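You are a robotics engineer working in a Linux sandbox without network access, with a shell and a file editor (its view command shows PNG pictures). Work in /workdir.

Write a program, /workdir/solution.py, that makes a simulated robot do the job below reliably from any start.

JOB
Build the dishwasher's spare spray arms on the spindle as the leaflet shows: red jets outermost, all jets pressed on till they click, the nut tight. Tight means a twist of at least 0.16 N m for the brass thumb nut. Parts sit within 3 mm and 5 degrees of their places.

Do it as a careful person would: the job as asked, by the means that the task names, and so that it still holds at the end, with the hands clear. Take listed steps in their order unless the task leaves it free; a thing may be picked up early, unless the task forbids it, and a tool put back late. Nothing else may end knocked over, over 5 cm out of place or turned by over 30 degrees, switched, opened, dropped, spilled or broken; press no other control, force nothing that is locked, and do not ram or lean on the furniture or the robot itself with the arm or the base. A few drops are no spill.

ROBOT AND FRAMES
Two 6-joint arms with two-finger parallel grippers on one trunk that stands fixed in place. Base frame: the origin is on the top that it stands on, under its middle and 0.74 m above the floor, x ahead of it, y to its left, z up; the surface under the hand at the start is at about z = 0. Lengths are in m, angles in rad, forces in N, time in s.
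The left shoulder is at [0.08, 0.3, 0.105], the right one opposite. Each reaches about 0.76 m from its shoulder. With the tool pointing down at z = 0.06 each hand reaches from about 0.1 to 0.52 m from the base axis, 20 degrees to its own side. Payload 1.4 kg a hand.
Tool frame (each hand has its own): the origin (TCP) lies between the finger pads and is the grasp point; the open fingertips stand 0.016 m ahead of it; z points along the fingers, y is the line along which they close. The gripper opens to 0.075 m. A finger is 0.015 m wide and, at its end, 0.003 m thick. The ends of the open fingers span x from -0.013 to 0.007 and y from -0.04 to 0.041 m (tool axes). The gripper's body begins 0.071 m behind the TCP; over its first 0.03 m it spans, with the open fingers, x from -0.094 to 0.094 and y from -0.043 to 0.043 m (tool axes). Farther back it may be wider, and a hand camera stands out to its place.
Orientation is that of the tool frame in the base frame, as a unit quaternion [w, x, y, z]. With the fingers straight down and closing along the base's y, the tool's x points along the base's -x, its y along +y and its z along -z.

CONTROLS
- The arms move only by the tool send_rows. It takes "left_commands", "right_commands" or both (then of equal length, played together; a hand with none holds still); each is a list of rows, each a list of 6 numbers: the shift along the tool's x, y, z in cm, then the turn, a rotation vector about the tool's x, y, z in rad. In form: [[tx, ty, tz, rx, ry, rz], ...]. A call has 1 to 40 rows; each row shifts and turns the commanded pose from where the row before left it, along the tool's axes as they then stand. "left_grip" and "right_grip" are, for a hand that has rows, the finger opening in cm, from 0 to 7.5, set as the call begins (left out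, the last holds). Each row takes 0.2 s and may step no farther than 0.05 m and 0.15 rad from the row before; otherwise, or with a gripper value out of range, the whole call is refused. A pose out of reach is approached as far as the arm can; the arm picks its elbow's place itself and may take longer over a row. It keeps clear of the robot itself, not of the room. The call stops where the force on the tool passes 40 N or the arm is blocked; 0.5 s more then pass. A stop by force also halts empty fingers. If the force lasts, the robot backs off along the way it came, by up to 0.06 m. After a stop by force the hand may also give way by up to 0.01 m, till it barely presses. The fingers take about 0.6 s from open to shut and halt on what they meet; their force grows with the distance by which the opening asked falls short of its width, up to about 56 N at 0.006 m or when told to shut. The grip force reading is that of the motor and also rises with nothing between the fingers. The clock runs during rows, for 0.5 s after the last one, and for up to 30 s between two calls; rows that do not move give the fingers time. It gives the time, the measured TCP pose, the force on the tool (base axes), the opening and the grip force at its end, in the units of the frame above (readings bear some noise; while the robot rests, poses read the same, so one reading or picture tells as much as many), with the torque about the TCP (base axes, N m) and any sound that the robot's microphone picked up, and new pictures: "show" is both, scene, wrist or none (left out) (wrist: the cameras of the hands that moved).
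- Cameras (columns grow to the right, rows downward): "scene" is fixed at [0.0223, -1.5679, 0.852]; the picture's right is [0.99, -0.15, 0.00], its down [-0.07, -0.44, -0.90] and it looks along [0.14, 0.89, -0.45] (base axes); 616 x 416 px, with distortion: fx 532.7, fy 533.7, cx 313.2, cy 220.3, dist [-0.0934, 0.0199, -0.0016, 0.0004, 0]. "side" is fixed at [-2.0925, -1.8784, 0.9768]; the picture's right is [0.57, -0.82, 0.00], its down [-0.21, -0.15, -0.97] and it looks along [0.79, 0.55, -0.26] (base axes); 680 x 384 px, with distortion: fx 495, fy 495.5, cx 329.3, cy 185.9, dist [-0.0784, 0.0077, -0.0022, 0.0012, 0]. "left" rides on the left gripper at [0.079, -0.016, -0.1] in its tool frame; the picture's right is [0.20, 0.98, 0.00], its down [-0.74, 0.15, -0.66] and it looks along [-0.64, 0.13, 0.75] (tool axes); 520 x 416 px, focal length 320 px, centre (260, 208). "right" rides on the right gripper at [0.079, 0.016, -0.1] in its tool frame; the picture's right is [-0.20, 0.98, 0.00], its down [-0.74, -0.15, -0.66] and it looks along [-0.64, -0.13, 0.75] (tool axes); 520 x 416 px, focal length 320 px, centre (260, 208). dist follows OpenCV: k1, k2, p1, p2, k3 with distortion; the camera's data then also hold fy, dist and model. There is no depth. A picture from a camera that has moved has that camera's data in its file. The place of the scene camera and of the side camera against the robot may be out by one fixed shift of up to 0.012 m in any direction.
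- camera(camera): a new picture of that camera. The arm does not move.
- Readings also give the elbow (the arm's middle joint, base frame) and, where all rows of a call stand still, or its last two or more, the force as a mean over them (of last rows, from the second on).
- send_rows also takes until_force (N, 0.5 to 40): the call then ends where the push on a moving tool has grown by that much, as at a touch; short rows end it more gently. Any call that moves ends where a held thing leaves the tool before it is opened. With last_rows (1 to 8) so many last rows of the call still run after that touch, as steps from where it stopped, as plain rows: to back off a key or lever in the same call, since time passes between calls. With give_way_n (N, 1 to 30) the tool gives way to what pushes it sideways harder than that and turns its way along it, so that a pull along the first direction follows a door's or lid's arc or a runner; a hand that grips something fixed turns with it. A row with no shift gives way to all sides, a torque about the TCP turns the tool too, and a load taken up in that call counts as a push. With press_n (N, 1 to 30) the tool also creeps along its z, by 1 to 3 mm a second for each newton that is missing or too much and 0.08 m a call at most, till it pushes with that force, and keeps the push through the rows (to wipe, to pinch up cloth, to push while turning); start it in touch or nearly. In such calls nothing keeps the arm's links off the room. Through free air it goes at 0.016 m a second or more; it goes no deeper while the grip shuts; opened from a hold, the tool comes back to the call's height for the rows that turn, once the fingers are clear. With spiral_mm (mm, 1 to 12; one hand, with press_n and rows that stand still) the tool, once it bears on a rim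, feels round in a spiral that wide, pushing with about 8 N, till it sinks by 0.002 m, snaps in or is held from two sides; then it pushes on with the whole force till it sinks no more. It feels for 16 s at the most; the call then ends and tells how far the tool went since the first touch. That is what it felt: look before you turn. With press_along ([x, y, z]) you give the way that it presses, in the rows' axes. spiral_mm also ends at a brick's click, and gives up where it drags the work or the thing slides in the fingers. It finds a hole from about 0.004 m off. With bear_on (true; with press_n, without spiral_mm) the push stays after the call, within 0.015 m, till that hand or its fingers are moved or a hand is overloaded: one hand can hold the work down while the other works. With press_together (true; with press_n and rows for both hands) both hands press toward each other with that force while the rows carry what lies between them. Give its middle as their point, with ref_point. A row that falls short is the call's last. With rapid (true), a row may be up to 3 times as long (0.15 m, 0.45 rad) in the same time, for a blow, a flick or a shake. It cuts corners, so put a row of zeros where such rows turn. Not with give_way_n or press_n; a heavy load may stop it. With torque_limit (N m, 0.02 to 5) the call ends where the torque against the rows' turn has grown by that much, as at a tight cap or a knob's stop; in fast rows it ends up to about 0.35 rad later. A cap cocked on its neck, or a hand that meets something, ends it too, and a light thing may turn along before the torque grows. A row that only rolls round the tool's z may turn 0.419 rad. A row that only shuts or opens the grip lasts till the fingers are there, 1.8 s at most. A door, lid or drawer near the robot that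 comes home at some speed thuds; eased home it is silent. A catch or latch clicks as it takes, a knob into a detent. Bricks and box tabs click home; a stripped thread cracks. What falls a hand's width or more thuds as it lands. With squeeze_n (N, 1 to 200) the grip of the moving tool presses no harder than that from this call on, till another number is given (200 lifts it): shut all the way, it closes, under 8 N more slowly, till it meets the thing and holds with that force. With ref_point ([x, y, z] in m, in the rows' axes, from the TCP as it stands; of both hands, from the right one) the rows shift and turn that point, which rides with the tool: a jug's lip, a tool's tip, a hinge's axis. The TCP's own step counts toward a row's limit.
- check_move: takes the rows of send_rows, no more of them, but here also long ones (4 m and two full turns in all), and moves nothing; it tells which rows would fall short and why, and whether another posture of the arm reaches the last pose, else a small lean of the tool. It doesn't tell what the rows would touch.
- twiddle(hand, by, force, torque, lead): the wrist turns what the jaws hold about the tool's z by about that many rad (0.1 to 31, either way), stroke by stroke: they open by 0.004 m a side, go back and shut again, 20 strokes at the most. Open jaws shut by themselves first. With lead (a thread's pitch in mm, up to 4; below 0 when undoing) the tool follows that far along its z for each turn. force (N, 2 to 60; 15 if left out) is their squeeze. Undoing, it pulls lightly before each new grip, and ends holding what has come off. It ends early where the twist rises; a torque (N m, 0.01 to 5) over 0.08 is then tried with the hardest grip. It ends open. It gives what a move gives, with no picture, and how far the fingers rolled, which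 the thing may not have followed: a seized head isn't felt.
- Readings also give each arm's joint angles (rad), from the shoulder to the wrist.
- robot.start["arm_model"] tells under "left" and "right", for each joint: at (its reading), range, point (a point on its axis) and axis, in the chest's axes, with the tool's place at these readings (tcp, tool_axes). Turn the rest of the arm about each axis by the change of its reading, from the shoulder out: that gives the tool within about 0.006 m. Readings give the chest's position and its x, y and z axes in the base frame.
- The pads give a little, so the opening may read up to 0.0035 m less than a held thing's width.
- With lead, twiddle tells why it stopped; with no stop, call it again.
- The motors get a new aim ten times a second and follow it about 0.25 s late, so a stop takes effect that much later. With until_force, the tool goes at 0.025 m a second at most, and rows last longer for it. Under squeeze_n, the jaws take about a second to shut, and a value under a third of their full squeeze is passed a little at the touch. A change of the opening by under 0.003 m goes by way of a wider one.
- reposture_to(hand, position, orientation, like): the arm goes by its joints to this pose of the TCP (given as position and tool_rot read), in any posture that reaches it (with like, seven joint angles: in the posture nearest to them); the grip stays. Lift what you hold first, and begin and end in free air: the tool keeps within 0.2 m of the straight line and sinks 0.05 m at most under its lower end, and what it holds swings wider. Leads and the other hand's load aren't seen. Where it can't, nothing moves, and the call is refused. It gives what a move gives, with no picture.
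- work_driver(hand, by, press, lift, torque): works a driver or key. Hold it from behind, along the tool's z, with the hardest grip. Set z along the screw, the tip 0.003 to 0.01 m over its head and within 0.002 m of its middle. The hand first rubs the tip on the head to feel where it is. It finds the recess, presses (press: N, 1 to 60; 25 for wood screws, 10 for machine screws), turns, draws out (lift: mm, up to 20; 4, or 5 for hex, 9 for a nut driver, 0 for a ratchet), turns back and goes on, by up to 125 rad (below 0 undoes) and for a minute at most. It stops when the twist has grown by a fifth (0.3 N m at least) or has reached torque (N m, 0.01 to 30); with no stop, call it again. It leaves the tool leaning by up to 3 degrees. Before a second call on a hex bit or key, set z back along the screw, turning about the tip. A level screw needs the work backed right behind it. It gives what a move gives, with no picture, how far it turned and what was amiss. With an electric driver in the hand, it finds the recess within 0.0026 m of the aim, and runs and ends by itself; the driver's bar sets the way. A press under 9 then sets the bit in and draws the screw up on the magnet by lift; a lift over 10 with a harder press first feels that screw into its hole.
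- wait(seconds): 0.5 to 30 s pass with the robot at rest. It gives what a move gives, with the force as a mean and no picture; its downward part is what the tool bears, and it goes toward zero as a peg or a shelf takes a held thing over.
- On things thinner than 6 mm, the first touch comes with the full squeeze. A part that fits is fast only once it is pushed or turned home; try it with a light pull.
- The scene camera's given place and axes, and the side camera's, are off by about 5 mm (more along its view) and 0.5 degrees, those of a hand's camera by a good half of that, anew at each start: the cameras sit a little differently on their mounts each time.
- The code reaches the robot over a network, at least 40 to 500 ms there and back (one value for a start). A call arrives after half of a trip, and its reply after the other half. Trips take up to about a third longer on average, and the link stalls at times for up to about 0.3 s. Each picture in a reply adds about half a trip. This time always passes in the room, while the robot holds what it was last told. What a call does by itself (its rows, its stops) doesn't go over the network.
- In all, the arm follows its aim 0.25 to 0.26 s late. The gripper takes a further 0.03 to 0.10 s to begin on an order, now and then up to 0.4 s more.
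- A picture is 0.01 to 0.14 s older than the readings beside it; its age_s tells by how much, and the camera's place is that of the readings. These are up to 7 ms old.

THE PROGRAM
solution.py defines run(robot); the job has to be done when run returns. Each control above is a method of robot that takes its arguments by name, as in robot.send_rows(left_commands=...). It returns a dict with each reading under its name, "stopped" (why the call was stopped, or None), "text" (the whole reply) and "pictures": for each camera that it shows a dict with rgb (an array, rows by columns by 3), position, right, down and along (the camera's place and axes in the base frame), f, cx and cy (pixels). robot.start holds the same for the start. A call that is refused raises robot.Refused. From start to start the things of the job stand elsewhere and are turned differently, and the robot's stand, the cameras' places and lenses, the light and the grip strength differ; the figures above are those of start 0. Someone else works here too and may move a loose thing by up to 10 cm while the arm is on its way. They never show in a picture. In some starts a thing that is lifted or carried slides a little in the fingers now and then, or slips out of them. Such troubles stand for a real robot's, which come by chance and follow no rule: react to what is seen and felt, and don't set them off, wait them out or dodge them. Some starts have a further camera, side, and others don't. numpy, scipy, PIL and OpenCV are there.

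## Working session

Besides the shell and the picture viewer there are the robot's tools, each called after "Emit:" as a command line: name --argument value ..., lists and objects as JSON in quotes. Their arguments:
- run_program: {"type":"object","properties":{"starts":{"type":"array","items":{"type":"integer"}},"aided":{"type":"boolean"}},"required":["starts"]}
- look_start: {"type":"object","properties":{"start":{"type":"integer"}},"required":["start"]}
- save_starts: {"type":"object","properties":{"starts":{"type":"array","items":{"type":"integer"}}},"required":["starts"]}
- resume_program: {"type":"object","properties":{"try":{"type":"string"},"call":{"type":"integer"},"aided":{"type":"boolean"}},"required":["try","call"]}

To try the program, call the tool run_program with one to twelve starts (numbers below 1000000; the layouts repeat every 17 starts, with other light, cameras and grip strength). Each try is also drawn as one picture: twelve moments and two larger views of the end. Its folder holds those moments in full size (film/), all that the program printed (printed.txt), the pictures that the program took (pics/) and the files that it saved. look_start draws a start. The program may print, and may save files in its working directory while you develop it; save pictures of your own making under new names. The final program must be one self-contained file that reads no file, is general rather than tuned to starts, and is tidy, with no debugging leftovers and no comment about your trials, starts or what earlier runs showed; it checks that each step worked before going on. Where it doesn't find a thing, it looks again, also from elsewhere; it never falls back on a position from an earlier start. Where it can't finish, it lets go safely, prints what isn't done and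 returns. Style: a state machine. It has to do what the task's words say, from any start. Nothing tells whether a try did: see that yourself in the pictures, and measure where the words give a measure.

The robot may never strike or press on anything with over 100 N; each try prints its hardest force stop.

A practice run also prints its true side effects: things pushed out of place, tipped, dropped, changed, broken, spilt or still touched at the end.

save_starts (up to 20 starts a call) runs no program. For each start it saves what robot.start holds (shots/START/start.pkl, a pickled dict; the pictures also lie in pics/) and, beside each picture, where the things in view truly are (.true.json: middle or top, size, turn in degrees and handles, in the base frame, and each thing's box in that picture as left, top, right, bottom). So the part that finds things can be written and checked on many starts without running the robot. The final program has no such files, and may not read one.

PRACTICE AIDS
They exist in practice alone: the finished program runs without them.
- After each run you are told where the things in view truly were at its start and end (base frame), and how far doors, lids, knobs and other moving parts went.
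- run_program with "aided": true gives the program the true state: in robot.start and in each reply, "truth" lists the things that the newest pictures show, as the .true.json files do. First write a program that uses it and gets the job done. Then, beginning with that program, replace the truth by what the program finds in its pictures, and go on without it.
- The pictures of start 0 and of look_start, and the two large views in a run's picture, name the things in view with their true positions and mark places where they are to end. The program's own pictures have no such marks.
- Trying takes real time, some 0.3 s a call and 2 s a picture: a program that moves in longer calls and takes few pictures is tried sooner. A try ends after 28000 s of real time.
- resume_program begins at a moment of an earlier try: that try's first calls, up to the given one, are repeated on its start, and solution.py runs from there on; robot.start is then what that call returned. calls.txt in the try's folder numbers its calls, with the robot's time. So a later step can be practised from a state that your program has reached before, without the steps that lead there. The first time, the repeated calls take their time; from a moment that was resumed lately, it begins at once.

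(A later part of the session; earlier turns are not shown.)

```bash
            return d
        return call
    def dump(s): _pk.dump(s.log,open('calls.pkl','wb'))
def _near(rob,kind,centre):
    c=[t for t in rob.truth if t['name']==_NM[kind]]
    if not c: return ''
    t=min(c,key=lambda t:np.linalg.norm(t['centre']-centre)); return 'true-believed %s tilt %s yaw %s'%(1000*(np.array(t['centre'])-centre),t['tilt'],t['yaw'])
def _wrap(cls,name,after):
    f=getattr(cls,name)
    @_ft.wraps(f)
    def g(self,*a,**k):
        r=f(self,*a,**k); after(self,r,*a,**k); return r
    setattr(cls,name,g)
def _state(name):
    f=getattr(Job,name)
    @_ft.wraps(f)
    def g(self):
        _log('#%d t=%.0f cpu=%.0f'%(self.robot.n,self.robot.clock,_tm.process_time()),name.upper()); 
        if name=='choose' and self.hold is None:
            rb=self.robot; self.robot=None
            for h in self.hands: h.robot=None; h.reply={}
            try: _pk.dump(_plain(self),open('job_%03d.pkl'%rb.n,'wb'))
            finally:
                self.robot=rb
                for h in self.hands: h.robot=rb
        r=f(self); p=self.plan
        if name=='choose' and r==self.fetch: _log('   plan',p.thing.kind.name,p.hand.side,'cost %.1f tilt %.2f open %.0f'%(p.cost,p.hold.tilt,p.opening*1e3),'at',p.thing.top*1e3,'yaw %.0f'%np.degrees(p.pick_yaw),'->',p.goal.foot*1e3,'aside'*p.goal.aside)
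        if name=='choose' and r==self.turn_arm: _log('   turn',self.turning[0].name,'%.1f'%np.degrees(self.turning[1]))
        if name=='fetch': _log('   ',_near(self.robot,p.thing.kind,p.thing.top-p.thing.kind.height/2*UP))
        return r
    setattr(Job,name,g)
import io as _io
_KINDS={k.name:k for k in PARTS+(SPINDLE,)}
class _P(_pk.Pickler):
    def persistent_id(s,o):
        if isinstance(o,Kind): return ('kind',o.name)
        if isinstance(o,type) and o.__name__ in globals() and globals()[o.__name__] is o and o.__module__==Job.__module__: return ('class',o.__name__)
    def reducer_override(s,o):
        if type(o).__module__==Job.__module__ and not isinstance(o,(type,Kind)) and hasattr(o,'__dict__') and not callable(o):
            import copyreg; return copyreg._reconstructor,(type(o),object,None),dict(o.__dict__)
        return NotImplemented
class _U(_pk.Unpickler):
    def persistent_load(s,p): return _KINDS[p[1]] if p[0]=='kind' else globals()[p[1]]
def _plain(job):
    j=copy(job); j.window={h:replace(w,rgb=None,tones=None,clear=np.packbits(w.clear>.5)) for h,w in job.window.items()}; b=_io.BytesIO(); _P(b).dump(j); return b.getvalue()
def _restore(path):
    j=_U(_io.BytesIO(_pk.load(open(path,'rb')))).load()
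    for w in j.window.values(): w.clear=np.unpackbits(w.clear).reshape(416,520).astype(np.float32)
    return j
for _n in [n for n in 'survey search choose fetch grasp carry find_spot put_down thread check_stack press turn_arm start_nut screw inspect recover give_up upend tumble nudge'.split() if hasattr(Job,n)]: _state(_n)
_wrap(Hand,'settle',lambda h,r,p,*a,**k:_log('      settle #%d z %.0f miss'%(h.robot.n,p[2]*1e3),r*1e3,'sag',(h.sag*1e3).round()))
def _mh(j,r,shot):
    p,R=j.hand.pose(shot.joints); h=j.hold; _log('      held #%d'%j.robot.n,'shift',None if r is None else r@R*1e3,'foot',h.foot*1e3,'w %.1f'%(j.hand.opening*1e3),_near(j.robot,h.kind,p+R@(h.foot+h.kind.height/2*h.axes[:,2])))
_wrap(Job,'measure_hold',_mh)
def _lk(j,shot):
    b=j.bench; sp=[s for s in b.spindle.sightings if s.joints is shot.joints]
    _log('      look #%d'%j.robot.n,'spindle',[(1e3*(s.at_height(b.spindle.top[2]+s.lift)-b.spindle.top)[:2],round(s.quality,2)) for s in sp],'arms',[(a.name[:4],round(float(np.degrees(b.yaws[a])),1),[(t['yaw'],t['tilt']) for t in j.robot.truth if t['name']==a.name]) for a in b.arms_seen],'new',[(t.kind.name,t.top*1e3) for t in b.things if len(t.sightings)==1 and t.seen_in(shot.joints)])
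_wrap(Job,'look',_lk)
_wrap(Job,'regrip_nut',lambda j,r,z,s:_log('      regrip #%d z %.1f'%(j.robot.n,z*1e3),r*1e3,'twist before',j.robot.log[-2][2].get(j.hand.side+'_wrist_torque')))
_print=print
def print(*a): _log('!!!',*a); _print(*a)
RESUME=None
def run(robot):
    robot=Recorder(robot)
    try:
        if RESUME:
            job=_restore(RESUME); job.robot=robot; robot.n=int(RESUME.split('_')[-1][:-4])
            for h in job.hands: h.robot=robot
            job.survey=job.choose
        else: job=Job(robot)
        job.run(); _print('clock',robot.clock,'cpu %.0f'%_tm.process_time(),'calls',robot.n)
    except Exception: _log(_tb.format_exc()); raise
    finally: robot.dump()
E
cat > mk.sh <<'E'
#!/bin/sh
# ./mk.sh final | dev [resume.pkl]
cd /workdir
if [ "$1" = final ]; then cat src/*.py > solution.py; else cat src/*.py dev/rec.py > solution.py; [ -n "$2" ] && sed -i "s|^RESUME=None|RESUME='/workdir/$2'|" solution.py; fi
python3 -m py_compile solution.py && wc -l solution.py
E
chmod +x mk.sh; cat > dev/ev_plan.py <<'E'
import sys,time; sys.path.insert(0,'dev')
from refcal import *
KN={v:k for k,v in NAME.items()}
def job(n):
    log=pickle.load(open(folder(n)+'/calls.pkl','rb')); fake=Fake(log[0][2]); L,mat,E=pickle.load(open(f'dev/map{n}.pkl','rb'))
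    J=S.Job(fake); B=J.bench
    for h in J.hands: h.error=E[h.side]
    for k,p,yaw,_ in truth(n): B.things.append(S.Thing(KN[k],p,yaw,[S.Sighting(KN[k],None,None,None,1)]*3))
    B.spindle=B.things[-1]; B.mat=B.spindle.top[:2]+np.array([[-.175,-.345],[.134,.345]]); return J
def way(B,h,q,pose,balls):
    O=S.Obstacles(B,h); up=S.column(balls,O,*h.planned(q),q); dn=S.column(balls,O,*pose); w=S.route(balls,O,up[-1],dn[-1])
    if w is None: return dn[0],-99
    return dn[0],int(1000*O.clearance(*balls.at(S.polyline(w,.03)),True).min())
if __name__=='__main__':
  for n in map(int,sys.argv[1:]):
    J=job(n); B=J.bench; t0=time.time(); out=[]; Q={h:S.PARK for h in B.hands}
    while True:
        try: st=J.choose()
        except S.Stuck as e: out.append('STUCK '+str(e)); break
        if st==J.inspect: break
        if st==J.turn_arm:
            a,g=J.turning; g=np.clip(g,-.8,.8); out.append('TURN %s %.0f %s'%(NAME[a],np.degrees(g),S.plan_turn(B,a,g) is not None)); B.yaws[a]+=g; continue
        p=J.plan; k=p.thing.kind; h=p.hand
        for o in B.hands:
            if o is not h: Q[o]=S.PARK
        q,w1=way(B,h,Q[h],p.hold.tool_pose(p.thing.foot+S.HOVER*S.UP,p.pick_yaw),S.Body(h,p.opening)); p.thing.strike_off()
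        Q[h],w2=way(B,h,h.solve(*p.hold.tool_pose(p.thing.foot,p.pick_yaw))[0],p.hold.tool_pose(p.goal.foot+p.goal.hover*S.UP,p.place_yaw),S.Body(h,2*k.radius,p.hold))
        out.append(f"{'ASIDE-'*p.goal.aside}{NAME[k][:2]}{h.side[0].upper()}{p.hold.tilt*100:.0f}:{p.cost:.1f}"+(f"({w1},{w2})" if min(w1,w2)<15 else '')+('!yaw%d'%np.degrees(S.wrap(p.place_yaw-p.goal.yaw,np.pi)) if k.is_arm and abs(S.wrap(p.place_yaw-p.goal.yaw,np.pi))>.01 else ''))
        if p.goal.aside: B.things.append(S.Thing(k,p.goal.foot+k.height*S.UP,p.place_yaw,p.thing.sightings)); continue
        if k.is_jet: B.jets[p.goal.nipple]=k
        else: B.stack.append(k)
        if k.is_arm: B.yaws[k]=p.place_yaw
    print(n,'%.0fs'%(time.time()-t0),' '.join(out),'| fix',[S.plan_turn(B,a,.1) is not None for a in B.yaws],flush=True)
E
python3 dev/ev_plan.py 0 2 4 6 8 10 12 14 16 > /tmp/o1 2>&1 & python3 dev/ev_plan.py 1 3 5 7 9 11 13 15 > /tmp/o2 2>&1; wait; cat /tmp/o1 /tmp/o2
```

```text
0 42s riL45:0.9 ASIDE-yeR30:1.1 ASIDE-nuR30:0.8 wiR15:0.5 blL15:0.6 blL30:0.6 blR30:0.8 blR30:0.9 reR15:0.8 reL15:0.9 buR30:0.7 thR15:1.3 yeR30:0.8 yeR30:0.8 yeR30:0.8 yeR15:0.8 nuR30:0.6 | fix [True, True]
2 53s riL30:0.8 ASIDE-blL15:0.9 ASIDE-blL60:1.8 ASIDE-yeL45:1.5 ASIDE-yeR15:1.0 wiL45:0.9 blL15:0.6 blL30:0.7 blR30:0.7 blL0:1.4 reL15:0.9 reL60:1.3 buR45:0.9 thL30:0.5 yeR45:0.8 yeL30:0.9 yeL45:0.9 yeR72:2.1 nuR60:1.0 | fix [True, True]
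4 50s riL45:0.9 ASIDE-blL60:1.8 ASIDE-yeL30:1.2 ASIDE-yeL15:1.1 ASIDE-yeR15:1.0 wiL30:0.4 blR15:0.7 blL15:0.7 blR30:0.8 blL0:1.6 reR15:0.7 reL0:0.7 buL30:0.7 thR45:0.7 yeR30:0.8 yeL15:0.9 yeL30:1.0 yeL45:1.0 nuR45:1.1 | fix [True, True]
6 28s riR45:0.9 wiR30:0.4 blR0:0.7 blR30:0.7 blR0:1.3 blR60:1.4 reR30:0.7 reR15:0.8 buR45:1.1 thR15:0.4 yeR30:0.7 yeR30:0.8 yeR30:0.8 yeR15:1.3 nuR45:0.8 | fix [True, True]
8 37s riR45:1.0 ASIDE-reR15:0.9 ASIDE-buR15:0.9 wiR30:0.4 blR30:0.8 blR15:0.8 blR0:0.8 blR30:0.8 reR15:0.7 reL45:0.8 buR30:0.7 thR30:0.5 yeR15:0.8 yeR30:0.8 yeR30:0.8 yeR45:0.8 nuR60:1.6 | fix [True, True]
10 42s riR30:0.9 ASIDE-blR15:0.8 ASIDE-reR15:1.0 ASIDE-thR15:0.8 ASIDE-yeR60:1.9 wiR30:0.4 blR15:0.7 blR30:0.8 blR45:0.9 blL60:1.5 reL30:0.7 reR30:0.8 buR15:1.1 thR30:0.5 yeR30:0.7 yeR30:0.8 yeR15:0.8 yeR45:0.9 nuR30:0.5 | fix [True, True]
12 42s riL45:0.9 ASIDE-blL15:0.8 ASIDE-blL15:0.9 wiL15:0.6 blL15:0.6 blL30:0.6 blL15:0.7 blL60:1.1 reL15:0.7 reL45:0.7 buL45:1.0 thL30:0.9 yeL30:0.7 yeL15:0.9 yeL45:1.5 ASIDE-yeL0:3.5 yeL30:0.8 nuL45:0.8 | fix [True, True]
14 36s riR30:1.3 ASIDE-thR30:3.0 wiR30:0.6 blL30:0.7 blR45:0.9 blR30:0.9 blL60:1.7 reL30:0.7 reR15:0.8 buR30:0.7 thR30:0.5 yeR30:0.8 yeR15:0.8 yeR45:1.0 yeR72:2.3 nuR45:0.7 | fix [True, True]
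16 37s riL30:1.1 ASIDE-yeR15:1.0 wiL15:1.8 blL15:0.7 blR30:0.7 blL15:0.7 blL0:1.0 reL15:0.6 reR0:1.5 buR45:0.8 thL30:0.5 yeL15:0.8 yeR45:0.8 yeL30:0.9 yeL45:1.1 nuL30:0.6 | fix [True, True]
1 43s riR15:0.9 ASIDE-blR15:0.9 ASIDE-yeR15:0.8 ASIDE-yeR15:1.1 wiR15:0.4 blR30:0.7 blR15:0.8 blR60:1.2 blR45:1.2 reR15:0.7 reR45:0.9 buR45:0.9 thR15:0.6 yeR30:0.7 yeR30:0.7 yeR15:0.8 yeR30:0.8 nuR15:0.5 | fix [True, True]
3 43s riL45:1.0 ASIDE-blR15:0.8 ASIDE-yeR45:1.3 wiR30:0.4 blR15:0.6 blR15:0.6 blL15:0.6 blR0:1.0(20,7) reL30:0.7 reR45:0.9 buR15:0.8 thR15:0.5 yeR15:0.8 yeR30:0.8 yeR30:0.8 yeR0:2.5 nuR60:1.2 | fix [True, True]
5 44s riR30:0.8 ASIDE-blL60:2.3 ASIDE-yeL60:2.4 ASIDE-yeR60:1.8 wiL60:1.5 blR30:0.7 blR30:0.7 blL30:0.8 blL45:1.0 reR30:0.7 reL0:0.9 buR30:0.9 thR30:0.5 yeR30:0.7 yeR30:0.8 yeR45:0.9 yeR45:1.0 nuR30:0.6 | fix [True, True]
7 48s riR45:1.2(13,17) ASIDE-reL15:0.8 ASIDE-yeR15:0.9 ASIDE-yeR60:2.2 ASIDE-yeR30:1.6 wiL30:0.4 blL15:0.6 blL30:0.7 blL0:0.8 blL45:1.0 reR30:0.7 reL0:1.3 buL30:1.3 thL30:0.7(19,13) yeL30:0.8 yeR45:0.9 yeL30:0.9 yeL45:1.0 nuR45:0.7 | fix [True, True]
9 37s riL45:0.9 ASIDE-reR15:1.0 ASIDE-nuL15:0.9 wiR45:0.5 blR30:0.8 blL45:0.9 blR45:1.1 blL30:1.3 reL30:0.7 reR30:0.9 buR30:0.9 thR45:0.5 yeR15:0.8 yeR45:1.3 yeR45:1.3 yeR15:2.1 nuR30:0.6 | fix [True, True]
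11 35s riR30:0.8 ASIDE-blR15:0.9 ASIDE-yeR15:0.9 wiR30:0.5 blR15:0.8 blR15:1.0 blR45:1.1 blR45:1.2 reR30:0.7 reR30:0.8 buR60:1.7 thR30:0.5 yeR30:0.7 yeR30:0.8 yeR0:1.0 yeR45:1.1 nuR30:0.7 | fix [True, True]
13 43s riL60:1.6 ASIDE-reR0:1.1 ASIDE-yeR0:1.2 ASIDE-nuR0:1.0 wiL30:0.5 blL30:0.7 blL30:0.7 blL15:0.8 blL0:1.0 reR15:0.6 reL15:0.7 buL45:1.1 thR15:0.5 yeR30:0.8 yeR0:0.9 yeR15:0.9 yeR30:0.9 nuR30:0.6 | fix [True, True]
15 46s riL30:0.8 ASIDE-yeR15:0.9 ASIDE-yeL15:1.1 wiL30:1.0 blL15:0.7 blL15:0.7 blL45:0.8 blL0:0.9 reL0:0.8 reL45:0.9 buL30:0.7 thR45:0.7 yeL30:0.7 yeL30:0.8 yeL15:0.8 STUCK no hand can get at the yellow rinse jet | fix [True, True]
```

```bash
cd /workdir && ls && wc -l src/*.py && cat mk.sh && cat src/a_base.py src/b_hand.py src/c_parts.py
```

```text
dev
mk.sh
pics
runs
shots
solution.py
src
start0
  122 src/a_base.py
  278 src/b_hand.py
   49 src/c_parts.py
  247 src/d_vision.py
  333 src/e_bench.py
  384 src/f_plan.py
  496 src/g_job.py
 1909 total
#!/bin/sh
# ./mk.sh final | dev [resume.pkl]
cd /workdir
if [ "$1" = final ]; then cat src/*.py > solution.py; else cat src/*.py dev/rec.py > solution.py; [ -n "$2" ] && sed -i "s|^RESUME=None|RESUME='/workdir/$2'|" solution.py; fi
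python3 -m py_compile solution.py && wc -l solution.py
"""Builds the dishwasher's spray arm set on its spindle.

The hands first survey the bench with their cameras. That gives a map of the parts and,
from the same pictures, the errors of the arms' readings. A state machine (class Job) then
takes the parts in the leaflet's order: it plans a grasp, looks again, picks, fits, and
checks the fit. Lengths are in m and angles in rad, in the base frame unless noted.
"""
from collections import Counter
from copy import copy
from dataclasses import dataclass, field, replace
from itertools import combinations, permutations, product

import cv2
import numpy as np
from scipy.spatial.transform import Rotation

cv2.setNumThreads(1)


# ---------------------------------------------------------------------------- geometry

UP = np.array([0.0, 0.0, 1.0])


def wrap(angle, period=2 * np.pi):
    return (angle + period / 2) % period - period / 2


def unit(vectors):
    return vectors / np.maximum(np.linalg.norm(vectors, axis=-1, keepdims=True), 1e-12)


def level(angle):
    """Horizontal unit vectors at these angles from the base's x."""
    angle = np.asarray(angle, float)
    return np.stack([np.cos(angle), np.sin(angle), np.zeros_like(angle)], -1)


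def rotation(vector):
    return Rotation.from_rotvec(vector).as_matrix()


def rotation_vector(matrix):
    return Rotation.from_matrix(matrix).as_rotvec()


def tool_axes(heading, tilt):
    """Fingers down and tilted toward `heading`, closing along a level line across it."""
    heading, tilt = np.broadcast_arrays(heading, tilt)
    across = level(heading + np.pi / 2)
    along = np.sin(tilt)[..., None] * level(heading) - np.cos(tilt)[..., None] * UP
    return np.stack([np.cross(across, along), across, along], -1)


def heading_of(axes):
    return np.arctan2(-axes[..., 0, 1], axes[..., 1, 1])


def polyline(corners, spacing):
    """Points along straight lines through the corners, without the first corner."""
    corners = np.asarray(corners, float)
    pieces = []
    for a, b in zip(corners[:-1], corners[1:]):
        count = max(1, int(np.ceil(np.linalg.norm((b - a) / spacing))))
        pieces.append(np.linspace(a, b, count + 1)[1:])
    return np.concatenate(pieces)


class Chain:
    """Kinematics of one arm as its readings give them, for many postures at once."""

    def __init__(self, model, chest):
        self.used = [i for i, (low, high) in enumerate(model["range"]) if high > low]
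        self.home = np.array(model["at"])[self.used]
        self.low, self.high = np.array(model["range"])[self.used].T
        self.points = np.array(model["point"])[self.used] + chest
        self.axes = unit(np.array(model["axis"], float)[self.used])
        self.crosses = np.cross(np.eye(3), self.axes[:, None])
        self.tcp = np.array(model["tcp"]) + chest
        self.tool = Rotation.from_matrix(np.array(model["tool_axes"]).T).as_matrix()
        self.shoulder = self.points[0]

    def forward(self, joints, jacobian=False):
        turn, shift = np.eye(3), np.zeros(3)
        axes, points = [], []
        for i, (point, cross) in enumerate(zip(self.points, self.crosses)):
            angle = (joints[..., i] - self.home[i])[..., None, None]
            pivot = turn @ point + shift
            turn = turn @ (np.eye(3) + np.sin(angle) * cross + (1 - np.cos(angle)) * (cross @ cross))
            shift = pivot - turn @ point
            axes.append(turn @ self.axes[i])
            points.append(turn @ point + shift)
        position = turn @ self.tcp + shift
        if not jacobian:
            return position, turn @ self.tool
        axes, points = np.stack(axes, -2), np.stack(points, -2)
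        columns = np.concatenate([np.cross(axes, position[..., None, :] - points), axes], -1)
        return position, turn @ self.tool, columns.swapaxes(-1, -2)

    def inverse(self, position, axes, seed=None):
        """Joint angles for these poses, and whether each pose was reached."""
        if seed is None:
            away = position - self.shoulder
            azimuth = np.arctan2(away[..., 1], away[..., 0])
            seed = np.broadcast_to(self.home, azimuth.shape + (6,)).copy()
            seed[..., 0] += np.sign(self.axes[0, 2]) * azimuth
            seed[..., 5] += np.sign(self.axes[5, 2]) * wrap(heading_of(axes) - azimuth)
        joints = np.broadcast_to(seed, position.shape[:-1] + (6,)).copy()
        weight = np.array([1, 1, 1, 0.3, 0.3, 0.3])
        for _ in range(25):
            now, now_axes, columns = self.forward(joints, True)
            twist = 0.5 * np.cross(now_axes, axes, axis=-2).sum(-1)
            miss = np.concatenate([position - now, twist], -1) * weight
            size = np.linalg.norm(miss, axis=-1)
            if size.max() < 1e-5:
                break
            columns = columns * weight[:, None]
            rows = columns.swapaxes(-1, -2)
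            step = (rows @ np.linalg.solve(columns @ rows + 1e-5 * np.eye(6), miss[..., None]))[..., 0]
            joints += step * 0.4 / np.maximum(np.abs(step).max(-1, keepdims=True), 0.4)
            joints = np.clip(joints, self.low - 0.2, self.high + 0.2)
        return joints, size < 3e-4


# ---------------------------------------------------------------------------- the hands

FRICTION = np.array([9, 24, 18, 14, 10, 10]) * 1e-3    # how far a joint trails its command
SHAKE = FRICTION * [1, 1, -1, 1, 1, 1]                 # frees all joints, hardly moves the TCP
PLAY = np.array([3.1, 0.5, 0.2, 0.4, 1.2, 1.6]) * 1e-3  # of the gears, to each side
FLEX = np.array([0, 26, 5, 48, 130, 0]) * 1e-3         # bending for each metre of the hand's lever
HAND_MIDDLE = np.array([-0.044, 0.0, -0.1])
OPEN = 0.075

# What a hand's calibration holds, with the spread expected of it: offsets of the joint
# readings, shift and turn of the camera on its mount, shift and turn of the arm's base.
ERROR_SPREAD = np.r_[np.radians([0.3, 0.8, 0.8, 3, 1.3, 2.5]), [0.004] * 3, np.radians([0.35] * 3),
                     [0.02, 0.005, 0.008], np.radians([0.5, 1, 0.3])]


# A finger's outline in the tool frame: x, z and thickness. It flares out toward -x.
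FINGER = np.array([(7, -55, 24), (7, -15, 7), (5, 16, 3), (-4, 16, 3), (-33, -15, 7),
                   (-50, -33, 15), (-100, -50, 22), (-100, -62, 24)]) * 1e-3
FINGERTIPS = np.array([[0.004, -0.0399, 0.0165], [0.004, 0.0399, 0.0165]])    # as pictured, when open


def gripper_pieces(opening):
    """Corners of the two fingers and of the palm, in the tool frame."""
    x, z, thickness = FINGER.T
    fingers = [np.vstack([np.c_[x, side * (opening / 2 + 0 * x), z], np.c_[x, side * (opening / 2 + thickness), z]])
               for side in (-1, 1)]
    return fingers + [np.array(list(product((-0.1, 0.0), (-0.06, 0.06), (-0.062, -0.08))))]


class Halted(Exception):
    """A move did not run to its end."""


@dataclass(eq=False)
class Shot:
    """A wrist picture, with the state of the arm that took it."""
    hand: "Hand"
    rgb: np.ndarray
    joints: np.ndarray
    opening: float
    focal: float
    centre: np.ndarray
    place: np.ndarray = None
    axes: np.ndarray = None
    tones: np.ndarray = None
    clear: np.ndarray = None

    def locate(self):
        """Works out where the camera was, by the hand's present calibration."""
        self.place, self.axes = self.hand.camera(self.joints)
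        return self

    def prepare(self):
        """Makes the log picture, in which contrast is the same in light and shade, and masks the gripper."""
        self.locate()
        self.tones = np.log(cv2.GaussianBlur(self.rgb.astype(np.float32), (0, 0), 0.6) + 10)
        self.clear = np.ones(self.rgb.shape[:2], np.float32)
        position, axes = self.hand.pose(self.joints)
        for piece in gripper_pieces(self.opening):
            self.hide(piece @ axes.T + position)
        return self

    def forget(self):
        self.tones = self.clear = None

    def hide(self, points):
        """Masks the convex thing that has these corners."""
        points = points[(points - self.place) @ self.axes[:, 2] > 0.02]
        if len(points) > 2:
            cv2.fillConvexPoly(self.clear, cv2.convexHull(self.project(points).round().astype(np.int32)), 0)

    def project(self, points):
        local = (points - self.place) @ self.axes
        return local[..., :2] / np.maximum(local[..., 2:], 1e-3) * self.focal + self.centre

    def ray(self, pixels):
        flat = (pixels - self.centre) / self.focal
        return np.concatenate([flat, np.ones_like(flat[..., :1])], -1) @ self.axes.T

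    def at_height(self, pixels, z):
        ray = self.ray(pixels)
        return self.place + ray * (z - self.place[2]) / np.minimum(ray[..., 2:], -1e-3)

    def scale(self, point):
        """Pixels to the metre at this point."""
        return self.focal / np.maximum((point - self.place) @ self.axes[:, 2], 1e-3)

    def steepness(self, point):
        """Sine of the angle at which the camera looks down on this point."""
        return unit(self.place - point)[..., 2]

    def sees(self, pixels):
        return sample(self.clear, pixels) > 0.99

    def shows(self, points):
        """Which points are in plain view: unmasked, near, and seen from well above."""
        return self.sees(self.project(points)) & (self.steepness(points) > 0.58) & \
            (np.linalg.norm(points - self.place, axis=-1) < 0.42) & ((points - self.place) @ self.axes[:, 2] > 0.05)


def sample(picture, pixels):
    """The picture's values at these pixels; zero outside it."""
    grid = np.float32(pixels).reshape(-1, pixels.shape[-2] if pixels.ndim > 1 else 1, 2)
    values = cv2.remap(picture, np.clip(grid, -9, 9999), None, cv2.INTER_LINEAR)
    return values.reshape(pixels.shape[:-1] + picture.shape[2:])


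class Hand:
    """One arm with its gripper and camera. Poses here are true ones, not read ones."""

    def __init__(self, robot, side):
        start = robot.start
        self.robot, self.side = robot, side
        self.chain = Chain(start["arm_model"][side], np.array(start["chest position"]))
        self.error = np.zeros(len(ERROR_SPREAD))
        self.sag = np.zeros(6)
        self.heard = []
        self.read(start)
        self.resync()
        picture = start["pictures"][side]
        position, axes = self.command
        self.mount = axes.T @ (picture["position"] - position), axes.T @ self.picture_axes(picture)

    @staticmethod
    def picture_axes(picture):
        columns = np.array([picture["right"], picture["down"], picture["along"]]).T
        return Rotation.from_matrix(columns).as_matrix()

    def read(self, reply):
        key = self.side + "_"
        w, x, y, z = reply[key + "tool_rot"]
        self.reading = np.array(reply[key + "position"]), Rotation.from_quat([x, y, z, w]).as_matrix()
        seed = np.array(reply[key + "joint angles"])[self.chain.used]
        self.joints = self.chain.inverse(*self.reading, seed)[0]
        self.opening = reply[key + "width"]
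        self.twist = reply[key + "wrist_torque"][2]
        self.reply = reply
        if reply.get("heard"):
            self.heard.append(str(reply["heard"]))

    def resync(self):
        """After a stop the robot takes the measured pose for the commanded one."""
        self.command = self.reading
        self.ordered = self.aim = self.joints

    def anchor(self):
        """Rows are relative; this one absolute move makes the commanded pose exactly known."""
        position, axes = self.command
        x, y, z, w = Rotation.from_matrix(axes).as_quat().tolist()
        self.read(self.robot.reposture_to(hand=self.side, position=position.tolist(), orientation=[w, x, y, z]))

    def pose(self, joints, error=None):
        error = self.error if error is None else error
        position, axes = self.chain.forward(joints + error[:6])
        turn, base = rotation(error[15:18]), self.chain.shoulder
        return (position - base) @ turn.T + base + error[12:15], turn @ axes

    def camera(self, joints, error=None):
        error = self.error if error is None else error
        position, axes = self.pose(joints, error)
        place, turn = self.camera_in_tool(error)
        return position + axes @ place, axes @ turn

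    def camera_in_tool(self, error=None):
        error = self.error if error is None else error
        return self.mount[0] + error[6:9], self.mount[1] @ rotation(error[9:12])

    def bending(self, joints):
        """How far the hand's weight turns the links away from their readings."""
        _, axes, columns = self.chain.forward(joints, True)
        lever = columns[..., 2, :] + np.cross(columns[..., 3:, :], (axes @ HAND_MIDDLE)[..., None], axis=-2)[..., 2, :]
        return -FLEX * lever

    def links(self, joints):
        """Where the links stand: bent, and behind the motors by the gears' play."""
        return joints + self.bending(joints) - PLAY * np.tanh((self.ordered - joints) / 0.005)

    def now(self):
        return self.pose(self.links(self.joints))

    def planned(self, joints):
        return self.pose(joints + self.bending(joints))

    def solve(self, position, axes, seed=None):
        """Joint readings for true poses, and how far each is from a joint's limit."""
        turn, base = rotation(self.error[15:18]), self.chain.shoulder
        joints, reached = self.chain.inverse((position - self.error[12:15] - base) @ turn + base,
                                             turn.T @ axes, seed)
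        joints = joints - self.error[:6]
        joints = joints - self.bending(joints)
        room = np.minimum(joints - self.chain.low, self.chain.high - joints).min(-1)
        return joints, np.where(reached, room, -1.0)

    def rows(self, orders):
        """Rows for send_rows that lead through these joint angles, and the angles of each."""
        path = np.vstack([self.ordered, np.clip(orders, self.chain.low + 0.004, self.chain.high - 0.004)])
        positions, axes = self.chain.forward(path)
        turns = rotation_vector(axes[:-1].swapaxes(1, 2) @ axes[1:])
        counts = np.maximum(np.linalg.norm(np.diff(positions, axis=0), axis=1) / 0.042,
                            np.linalg.norm(turns, axis=1) / 0.135)
        path = np.concatenate([np.linspace(a, b, int(n) + 2)[1:] for a, b, n in zip(path, path[1:], counts)])
        positions, axes = self.chain.forward(path)
        before = np.concatenate([[self.command[1]], axes[:-1]])
        shifts = np.einsum("ni,nij->nj", np.diff(np.vstack([self.command[0], positions]), axis=0), before)
        return np.hstack([100 * shifts, rotation_vector(before.swapaxes(1, 2) @ axes)]), path

    def send(self, orders, opening=None, **options):
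        rows, path = self.rows(orders)
        if opening is not None:
            options[self.side + "_grip"] = float(100 * np.clip(opening, 0, OPEN))
        show = options.pop("show", "none")
        for first in range(0, len(rows), 40):
            last = min(first + 40, len(rows))
            options[self.side + "_commands"] = rows[first:last].tolist()
            reply = self.robot.send_rows(show=show if last == len(rows) else "none", **options)
            self.read(reply)
            self.ordered = path[last - 1]
            self.command = self.chain.forward(self.ordered)
            if reply["stopped"] or "commanded pose is now" in reply["text"] or any("reach" in k for k in reply):
                self.resync()
                raise Halted(reply["stopped"] or "a pose was out of reach")

    def follow(self, path, rest=0, **options):
        """Goes through joint waypoints, with the command ahead by each joint's friction."""
        steps = np.diff(np.vstack([self.aim, path]), axis=0)
        orders = path + self.sag + 0.8 * FRICTION * np.tanh(steps / 0.004)
        self.aim = path[-1]
        self.send(np.vstack([orders] + [orders[-1]] * rest), **options)

    def line(self, position, axes, spacing):
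        """Joint waypoints of the straight way from where the hand is aimed to this pose."""
        start, start_axes = self.planned(self.aim)
        turn = rotation_vector(axes @ start_axes.T)
        count = int(max(np.linalg.norm(position - start) / spacing, np.linalg.norm(turn) / 0.1)) + 1
        shares = np.linspace(0, 1, count + 1)[1:, None]
        path, room = self.solve(start + shares * (position - start), rotation(shares * turn) @ start_axes, self.aim)
        if room.min() < -0.02:
            raise Halted("a pose is out of reach")
        return path

    def glide(self, path, calming=0, **options):
        """Goes through joint waypoints with a slight shake, so that friction holds no joint back."""
        strength = np.r_[np.full(len(path), 1.3), np.linspace(1.6, 0.6, calming), 0, 0]
        path = np.vstack([path] + [path[-1]] * (calming + 2))
        self.aim = path[-1]
        self.send(path + self.sag + (strength * (-1) ** np.arange(len(path)))[:, None] * SHAKE, **options)

    def settle(self, position, axes, sideways=0.001, upright=0.0015, tries=3, **options):
        """Goes straight to a pose and works off what is left of the error. Gives that rest."""
        for _ in range(tries):
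            self.glide(self.line(position, axes, 0.005), calming=12, **options)
            miss = self.now()[0] - position
            behind = self.aim + self.bending(self.joints) - self.links(self.joints)
            self.sag = np.clip(self.sag + 0.7 * behind, -0.02, 0.02)
            if np.linalg.norm(miss[:2]) < sideways and abs(miss[2]) < upright:
                break
        return miss

    def grip(self, opening, squeeze=200, **options):
        self.stay(6 if opening == 0 else 4, opening=opening, squeeze_n=squeeze, **options)

    def stay(self, rows, **options):
        self.send(np.tile(self.ordered, (rows, 1)), **options)

    def hears(self, sound):
        return any(sound in text for text in self.heard)

    def shot(self):
        """The picture that came with the last reply, or else a new one."""
        pictures = self.reply.get("pictures") or {}
        picture = (pictures if self.side in pictures else self.robot.camera(camera=self.side)["pictures"])[self.side]
        self.reply = {}
        axes = self.picture_axes(picture) @ self.mount[1].T
        joints = self.chain.inverse(picture["position"] - axes @ self.mount[0], axes, self.joints)[0]
        centre = np.array([picture["cx"], picture["cy"]]) - 0.5
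        return Shot(self, np.asarray(picture["rgb"]), self.links(joints), self.opening, picture["f"], centre).locate()


# ---------------------------------------------------------------------------- the kit

@dataclass(frozen=True)
class Kind:
    """A kind of part: a round body with a hole, and for the two arms a bar with nipples."""
    name: str
    radius: float
    height: float
    hole: float
    count: int = 1
    seat: float = 0.0            # height of its foot once it is built in
    grip: float = 0.003          # how far above its foot the fingers end
    half_length: float = 0.0
    half_width: float = 0.0
    nipples: tuple = ()
    shades: tuple = (0, 256)     # how bright a grey part's top may look

    @property
    def is_arm(self):
        return self.half_length > 0

    @property
    def is_jet(self):
        return self.count > 1


MAT = 0.003
NIPPLE = 0.008                   # how far a nipple stands up from its bar
SPINDLE = Kind("spindle", 0.045, 0.006, 0.0175, shades=(25, 125))
SPINDLE_SECTIONS = ((0.045, 0.003, 0.009), (0.0175, 0.009, 0.029), (0.0067, 0.029, 0.099), (0.004, 0.099, 0.111))
SPINDLE_TIP = 0.111
RING = Kind("slide ring", 0.0171, 0.009, 0.007, seat=0.029, grip=0.0015, shades=(120, 256))
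WIDE = Kind("wide wash arm", 0.0219, 0.026, 0.007, seat=0.038, grip=0.008, half_length=0.149, half_width=0.012,
            nipples=(-0.131, -0.093, -0.055, 0.055, 0.093, 0.131), shades=(60, 200))
BLUE = Kind("blue wash jet", 0.009, 0.015, 0.002, count=4)
RED = Kind("red drive jet", 0.009, 0.015, 0.002, count=2)
BUSH = Kind("spacer bush", 0.0127, 0.016, 0.008, seat=0.064, shades=(10, 105))
THIN = Kind("thin rinse arm", 0.0158, 0.020, 0.007, seat=0.080, grip=0.004, half_length=0.13, half_width=0.0075,
            nipples=(-0.112, -0.061, 0.061, 0.112), shades=(60, 200))
YELLOW = Kind("yellow rinse jet", 0.007, 0.015, 0.0016, count=4)
NUT = Kind("brass thumb nut", 0.0157, 0.015, 0.004, seat=0.100, grip=0.005)
PARTS = (RING, WIDE, BLUE, RED, BUSH, THIN, YELLOW, NUT)
WANTED_YAW = {WIDE: np.pi / 2, THIN: 0.0}
JET_PLACES = {BLUE: [(WIDE, d) for d in WIDE.nipples[1:-1]],
              RED: [(WIDE, WIDE.nipples[0]), (WIDE, WIDE.nipples[-1])],
              YELLOW: [(THIN, d) for d in THIN.nipples]}
NUT_PITCH, NUT_CATCHES = 0.00125, 0.1065      # the height of its foot when the thread takes it
```

```bash
cd /workdir && cat src/d_vision.py
```

```text
# ---------------------------------------------------------------------------- finding things in a picture

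def colour_masks(rgb):
    red, green, blue = np.moveaxis(rgb.astype(np.float32) + 4, -1, 0)
    return {BLUE: (blue > 1.25 * green) & (blue > 1.7 * red),
            RED: (red > 1.6 * green) & (red > 1.5 * blue),
            YELLOW: (green > 1.6 * blue) & (red > 0.95 * green) & (red < 1.6 * green)}


def is_mat(rgb):
    red, green, blue = np.moveaxis(rgb.astype(np.float32) + 4, -1, 0)
    return (green > 1.12 * red) & (green * green > 1.25 * red * blue) & (green > 0.95 * blue)


def circle(centre, radius, axis=UP, count=32):
    """Points on a circle, and its tangents there."""
    first = unit(np.cross(axis, [0.0, 1.0, 0.0] if abs(axis[1]) < 0.9 else [1.0, 0.0, 0.0]))
    angles = np.linspace(0, 2 * np.pi, count, endpoint=False)[:, None]
    outward = np.cos(angles) * first + np.sin(angles) * np.cross(axis, first)
    return centre + radius * outward, np.cross(axis, outward)


def find_dot(shot, point, radius, reach):
    """The darkest dot of this radius within `reach` of a point: its pixel and its contrast."""
    pixel, scale = shot.project(point), shot.scale(point)
    blur = max(0.7, 0.62 * radius * scale * np.sqrt(shot.steepness(point)))
    half = int(reach * scale + 5 * blur + 3)
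    if not shot.sees(pixel):
        return pixel, 0.0
    patch = cv2.getRectSubPix(shot.tones.max(2), (2 * half + 1,) * 2, tuple(pixel.tolist()))
    contrast = cv2.GaussianBlur(patch, (0, 0), 1.8 * blur) - cv2.GaussianBlur(patch, (0, 0), blur)
    rows, columns = np.mgrid[-half:half + 1, -half:half + 1]
    peaks = (contrast == cv2.dilate(contrast, None)) & (np.hypot(rows, columns) <= reach * scale + 1)
    if not peaks.any():
        return pixel, 0.0
    row, column = np.unravel_index(np.where(peaks, contrast, -9).argmax(), contrast.shape)
    fine = [0.5 * (a - c) / min(a + c - 2 * b, -1e-9)
            for a, b, c in (contrast[row, column - 1:column + 2], contrast[row - 1:row + 2, column])]
    return pixel + [column - half, row - half] + fine, float(contrast[row, column])


def blobs(shot):
    """Patches in a jet's colour and of about its size: kind, middle if it lies on the bench, pixels."""
    height, width = shot.rgb.shape[:2]
    for kind, mask in colour_masks(shot.rgb).items():
        mask = cv2.morphologyEx(mask.astype(np.uint8), cv2.MORPH_CLOSE, np.ones((3, 3)))
        for outline in cv2.findContours(mask, cv2.RETR_EXTERNAL, cv2.CHAIN_APPROX_NONE)[0]:
            if len(outline) < 20:
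                continue
            hull = cv2.convexHull(outline)
            moments, pixels = cv2.moments(hull), outline[:, 0].astype(float)
            if moments["m00"] < 40 or pixels.min() < 1 or (pixels.max(0) > [width - 2, height - 2]).any():
                continue
            middle = shot.at_height(np.array([moments["m10"], moments["m01"]]) / moments["m00"], 0.009)
            rims = [circle(middle + dz * UP, r * kind.radius, count=16)[0]
                    for r, dz in ((1, -0.007), (1, 0.005), (0.5, 0.008))]
            expected = cv2.contourArea(cv2.convexHull(np.float32(shot.project(np.vstack(rims)))))
            if shot.steepness(middle) > 0.4 and 0.6 < moments["m00"] / expected < 1.4 \
                    and cv2.contourArea(outline) > 0.75 * moments["m00"]:
                yield kind, middle, pixels


def find_jets(shot):
    """Upright jets, by their colour and the dark orifice on top."""
    for kind, middle, _ in blobs(shot):
        pixel, contrast = find_dot(shot, middle + 0.008 * UP, kind.hole, 0.004)
        if contrast > 0.04:
            yield kind, pixel, contrast


def outline(shot, foot, sections, hole=0.0, axis=UP):
    """The visible edges of a stack of cylinders (radius, from, to): points and tangents."""
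    across = unit(np.cross(axis, shot.place - foot))
    edges = [circle(foot + sections[-1][2] * axis, hole, axis, 24)] if hole else []
    for radius, low, high in sections:
        count = int(np.clip(radius * 2400, 16, 64))
        edges += [circle(foot + level_ * axis, radius, axis, count) for level_ in (low, high)]
        for side, level_ in product((-1, 1), np.arange(low + 0.002, high - 0.001, 0.003)):
            edges.append(([foot + level_ * axis + side * radius * across], [axis]))
    points, tangents = (np.concatenate(part) for part in zip(*edges))
    toward = points[:, None] - foot + unit(shot.place - points)[:, None] * np.geomspace(0.001, 0.13, 24)[:, None]
    along = toward @ axis
    out = np.linalg.norm(toward - along[..., None] * axis, axis=-1)
    hidden = np.any([(out < radius - 2e-4) & (along > low) & (along < high) for radius, low, high in sections], (0, 2))
    return points[~hidden], tangents[~hidden]


def trace(shot, points, tangents, anchor, reach, depth=0.06):
    """Shifts model edges onto the picture's edges, by up to `reach` across the line of sight and
    a share `depth` along it. Gives the anchor's new place and the share of the edges found."""
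    pixels = shot.project(points)
    visible = shot.sees(pixels)
    if visible.mean() < 0.4:
        return anchor, 0.0
    points, tangents, pixels = points[visible], tangents[visible], pixels[visible]
    normals = unit(shot.project(points + 1e-4 * tangents) - pixels)[:, ::-1] * [1, -1]
    scale = shot.scale(anchor)
    moves = np.array([shot.axes[:, 0] / scale, shot.axes[:, 1] / scale, (anchor - shot.place) * depth / 3])
    gains = np.stack([((shot.project(points + move) - pixels) * normals).sum(1) for move in moves], 1)
    span = int(np.ceil(reach * scale))
    width = int(1.5 * span + 3 * np.abs(gains[:, 2]).max()) + 3
    offsets = np.arange(-width, width + 0.1, 0.5)
    lines = pixels[:, None] + offsets[:, None] * normals[:, None]
    slope = np.linalg.norm(sample(shot.tones, lines + normals[:, None]) - sample(shot.tones, lines - normals[:, None]), axis=2)
    slope *= sample(cv2.erode(shot.clear, None, borderValue=0), lines)
    before, after = np.roll(slope, 1, 1), np.roll(slope, -1, 1)
    strength = ((slope >= before) & (slope > after)) * slope ** 2 / (slope ** 2 + 0.09 ** 2)
    places = offsets + 0.25 * (before - after) / np.minimum(before + after - 2 * slope, -1e-6)
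    votes = cv2.GaussianBlur(strength, (9, 1), 1.6)
    steps = np.arange(-span, span + 1)
    trials = np.stack(np.meshgrid(steps, steps, np.arange(-3, 4)), -1).reshape(-1, 3)
    index = np.rint(2 * (trials @ gains.T + width)).astype(int)
    shift = trials[votes[np.arange(len(points)), index].sum(1).argmax()].astype(float)
    for _ in range(4):
        miss = places - (gains @ shift)[:, None]
        weight = strength * np.exp(-0.5 * (miss / 0.9) ** 2)
        miss, weight = (np.take_along_axis(a, weight.argmax(1)[:, None], 1)[:, 0] for a in (miss, weight))
        shift += np.linalg.solve(gains.T * weight @ gains + 0.05 * np.eye(3), gains.T @ (weight * miss))
    return anchor + shift @ moves, float(weight.mean())


def trace_part(shot, kind, top, reach, axis=UP, depth=0.06):
    """Fits a round part near where the middle of its top is thought to be."""
    if kind is SPINDLE:
        edges = outline(shot, top - 0.009 * UP, SPINDLE_SECTIONS[:2])
    else:
        edges = outline(shot, top, [(kind.radius, -kind.height, 0.0)], kind.hole, axis)
    return trace(shot, *edges, top, reach, depth)


def top_colour(shot, kind, top):
    pixels = shot.project(circle(top, (kind.radius + kind.hole) / 2)[0])
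    colours = sample(shot.rgb, pixels[shot.sees(pixels)]).astype(float)
    middle = np.median(colours, 0)
    return middle, np.percentile(np.abs(colours - middle).max(1), 75) / (middle.mean() + 20)


def circle_kernels(radius):
    """Kernels that sum, round a circle, how well the edges run along it."""
    size = int(radius + 3)
    rows, columns = np.mgrid[-size:size + 1, -size:size + 1].astype(np.float32)
    ring = np.exp(-0.5 * ((np.hypot(rows, columns) - radius) / 0.7) ** 2)
    angle = 2 * np.arctan2(rows, columns)
    return ring * np.cos(angle) / ring.sum(), ring * np.sin(angle) / ring.sum()


def round_candidates(shot, kinds, cell=0.0015, half=0.36, z=0.018):
    """Places where a view from above shows a part's two concentric circles."""
    ticks = np.arange(-half, half, cell)
    grid = np.stack(np.broadcast_arrays(shot.place[0] + ticks, shot.place[1] + ticks[:, None], z), -1)
    pixels = shot.project(grid)
    valid = (shot.sees(pixels) & (shot.steepness(grid) > 0.45)).astype(np.uint8)
    left, top, width, height = cv2.boundingRect(valid)
    if min(width, height) < 30:
        return
    grid, pixels, valid = (a[top:top + height, left:left + width] for a in (grid, pixels, valid))
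    above = sample(shot.tones, pixels)
    dx, dy = cv2.Sobel(above, -1, 1, 0) / 4, cv2.Sobel(above, -1, 0, 1) / 4
    xx, yy, xy = ((a * b) @ np.ones(3, np.float32) for a, b in ((dx, dx), (dy, dy), (dx, dy)))
    gain = cv2.erode(valid, None) / (xx + yy + np.float32(0.12 ** 2))
    field_ = (xx - yy) * gain, 2 * xy * gain

    def roundness(radius):
        return sum(cv2.filter2D(f, -1, k) for f, k in zip(field_, circle_kernels(radius / cell)))

    for kind in kinds:
        top_z = kind.height + MAT
        zoom = (shot.place[2] - z) / (shot.place[2] - top_z)
        score = roundness(kind.radius * zoom)
        if kind is not SPINDLE:
            score = np.sqrt(np.maximum(score, 0) * np.maximum(roundness(kind.hole * zoom), 0))
        rows, columns = np.nonzero((score == cv2.dilate(score, np.ones((15, 15)))) & (score > 0.3))
        for i in np.argsort(-score[rows, columns])[:3]:
            yield kind, shot.at_height(pixels[rows[i], columns[i]], top_z), score[rows[i], columns[i]]


def colour_fits(shot, kind, top, evenness):
    """Whether the top of what lies here has this part's colour."""
    if shot.sees(shot.project(circle(top, (kind.radius + kind.hole) / 2)[0])).mean() < 0.4:
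        return False
    colour, spread = top_colour(shot, kind, top)
    red, green, blue = colour + 4
    if kind is NUT:
        return spread < 1.6 * evenness and 0.95 < red / green < 1.6 and blue < 0.92 * green
    darkest, brightest = kind.shades
    grey = colour.min() + 12 > 0.75 * colour.max()
    return grey and darkest < colour.mean() < brightest and spread < evenness * (2.5 if kind is SPINDLE else 1)


def bar_yaw(shot, kind, top, yaws):
    """Which of these turns about its hub puts an arm's long edges on the picture's, and how well."""
    distances = np.arange(kind.radius + 0.008, kind.half_length, 0.005)
    along, across = level(yaws)[:, None], level(yaws + np.pi / 2)[:, None]
    middle = top - NIPPLE * UP + along * np.r_[-distances, distances][:, None]
    near = np.sign(((shot.place - middle) * across).sum(-1, keepdims=True)) * kind.half_width * across
    strengths, visible = [], True
    for edge in (middle + near, middle - near, middle + near - (kind.height - NIPPLE) * UP):
        pixels = shot.project(edge)
        normals = unit(shot.project(edge + 1e-4 * along) - pixels)[..., ::-1] * [1, -1]
        spacing = np.maximum(1.0, 0.0007 * shot.scale(edge))[..., None]
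        tones = np.stack([sample(shot.tones, pixels + i * spacing * normals) for i in range(-2, 3)])
        slope = np.linalg.norm(tones[2:] - tones[:-2], axis=-1)
        slope = 0.7 * slope.max(0) + 0.3 * slope[1]
        strengths.append(slope ** 2 / (slope ** 2 + 0.15 ** 2))
        visible = visible & shot.sees(pixels + 3 * normals) & shot.sees(pixels - 3 * normals)
    first, second, third = (np.sum(a * visible, 1) / (visible.sum(1) + 5) for a in strengths)
    score = np.sqrt(second * (np.maximum(first, third) + first + third) / 3)
    best = score.argmax()
    offsets = wrap(yaws - yaws[best], np.pi)
    weight = np.maximum(score - 0.85 * score[best], 1e-9) * (np.abs(offsets) < 0.07)
    return yaws[best] + weight @ offsets / weight.sum(), float(score[best])


def find_fingertips(shots):
    """Pixels of the two open fingertips, in what stays the same over one hand's pictures."""
    place, axes = shots[0].hand.mount
    local = (FINGERTIPS - place) @ axes
    tips = []
    for column, row in (local[:, :2] / local[:, 2:] * shots[0].focal + shots[0].centre - [32, 28]).astype(int):
        steady = np.percentile([s.rgb[row:row + 64, column:column + 64].mean(2) for s in shots], 70, axis=0)
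        steady = cv2.resize(np.float32(steady), None, fx=4, fy=4, interpolation=cv2.INTER_CUBIC)
        dark = np.uint8(steady < (np.percentile(steady, 4) + np.percentile(steady[:128], 30)) / 2)
        count, labels, stats, _ = cv2.connectedComponentsWithStats(cv2.morphologyEx(dark, cv2.MORPH_OPEN, np.ones((5, 5))))
        if count < 2:
            return None
        finger = 1 + stats[1:, cv2.CC_STAT_AREA].argmax()
        top = stats[finger, cv2.CC_STAT_TOP]
        rows, columns = np.nonzero(labels[top:top + 12] == finger)
        tips.append([column + (columns.mean() + 0.5) / 4 - 0.5, row + (top + rows.mean() + 0.5) / 4 - 0.5])
    return np.array(tips)


def find_round(shot, kind, top, reach):
    """A round part or an arm's hub near this place: its pixel, the fit's quality and its yaw."""
    if not colour_fits(shot, kind, top, 0.3):
        return None
    fitted, quality = trace_part(shot, kind, top, reach)
    if quality < (0.52 if kind is SPINDLE else 0.57) or not colour_fits(shot, kind, fitted, 0.14):
        return None
    pixel, yaw = shot.project(fitted), 0.0
    if kind.is_arm or kind is RING:
        yaw, bar = bar_yaw(shot, kind if kind.is_arm else THIN, shot.at_height(pixel, top[2]), np.radians(np.arange(180)))
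        if (bar > 0.47) != kind.is_arm:
            return None
    return pixel, quality, yaw
```

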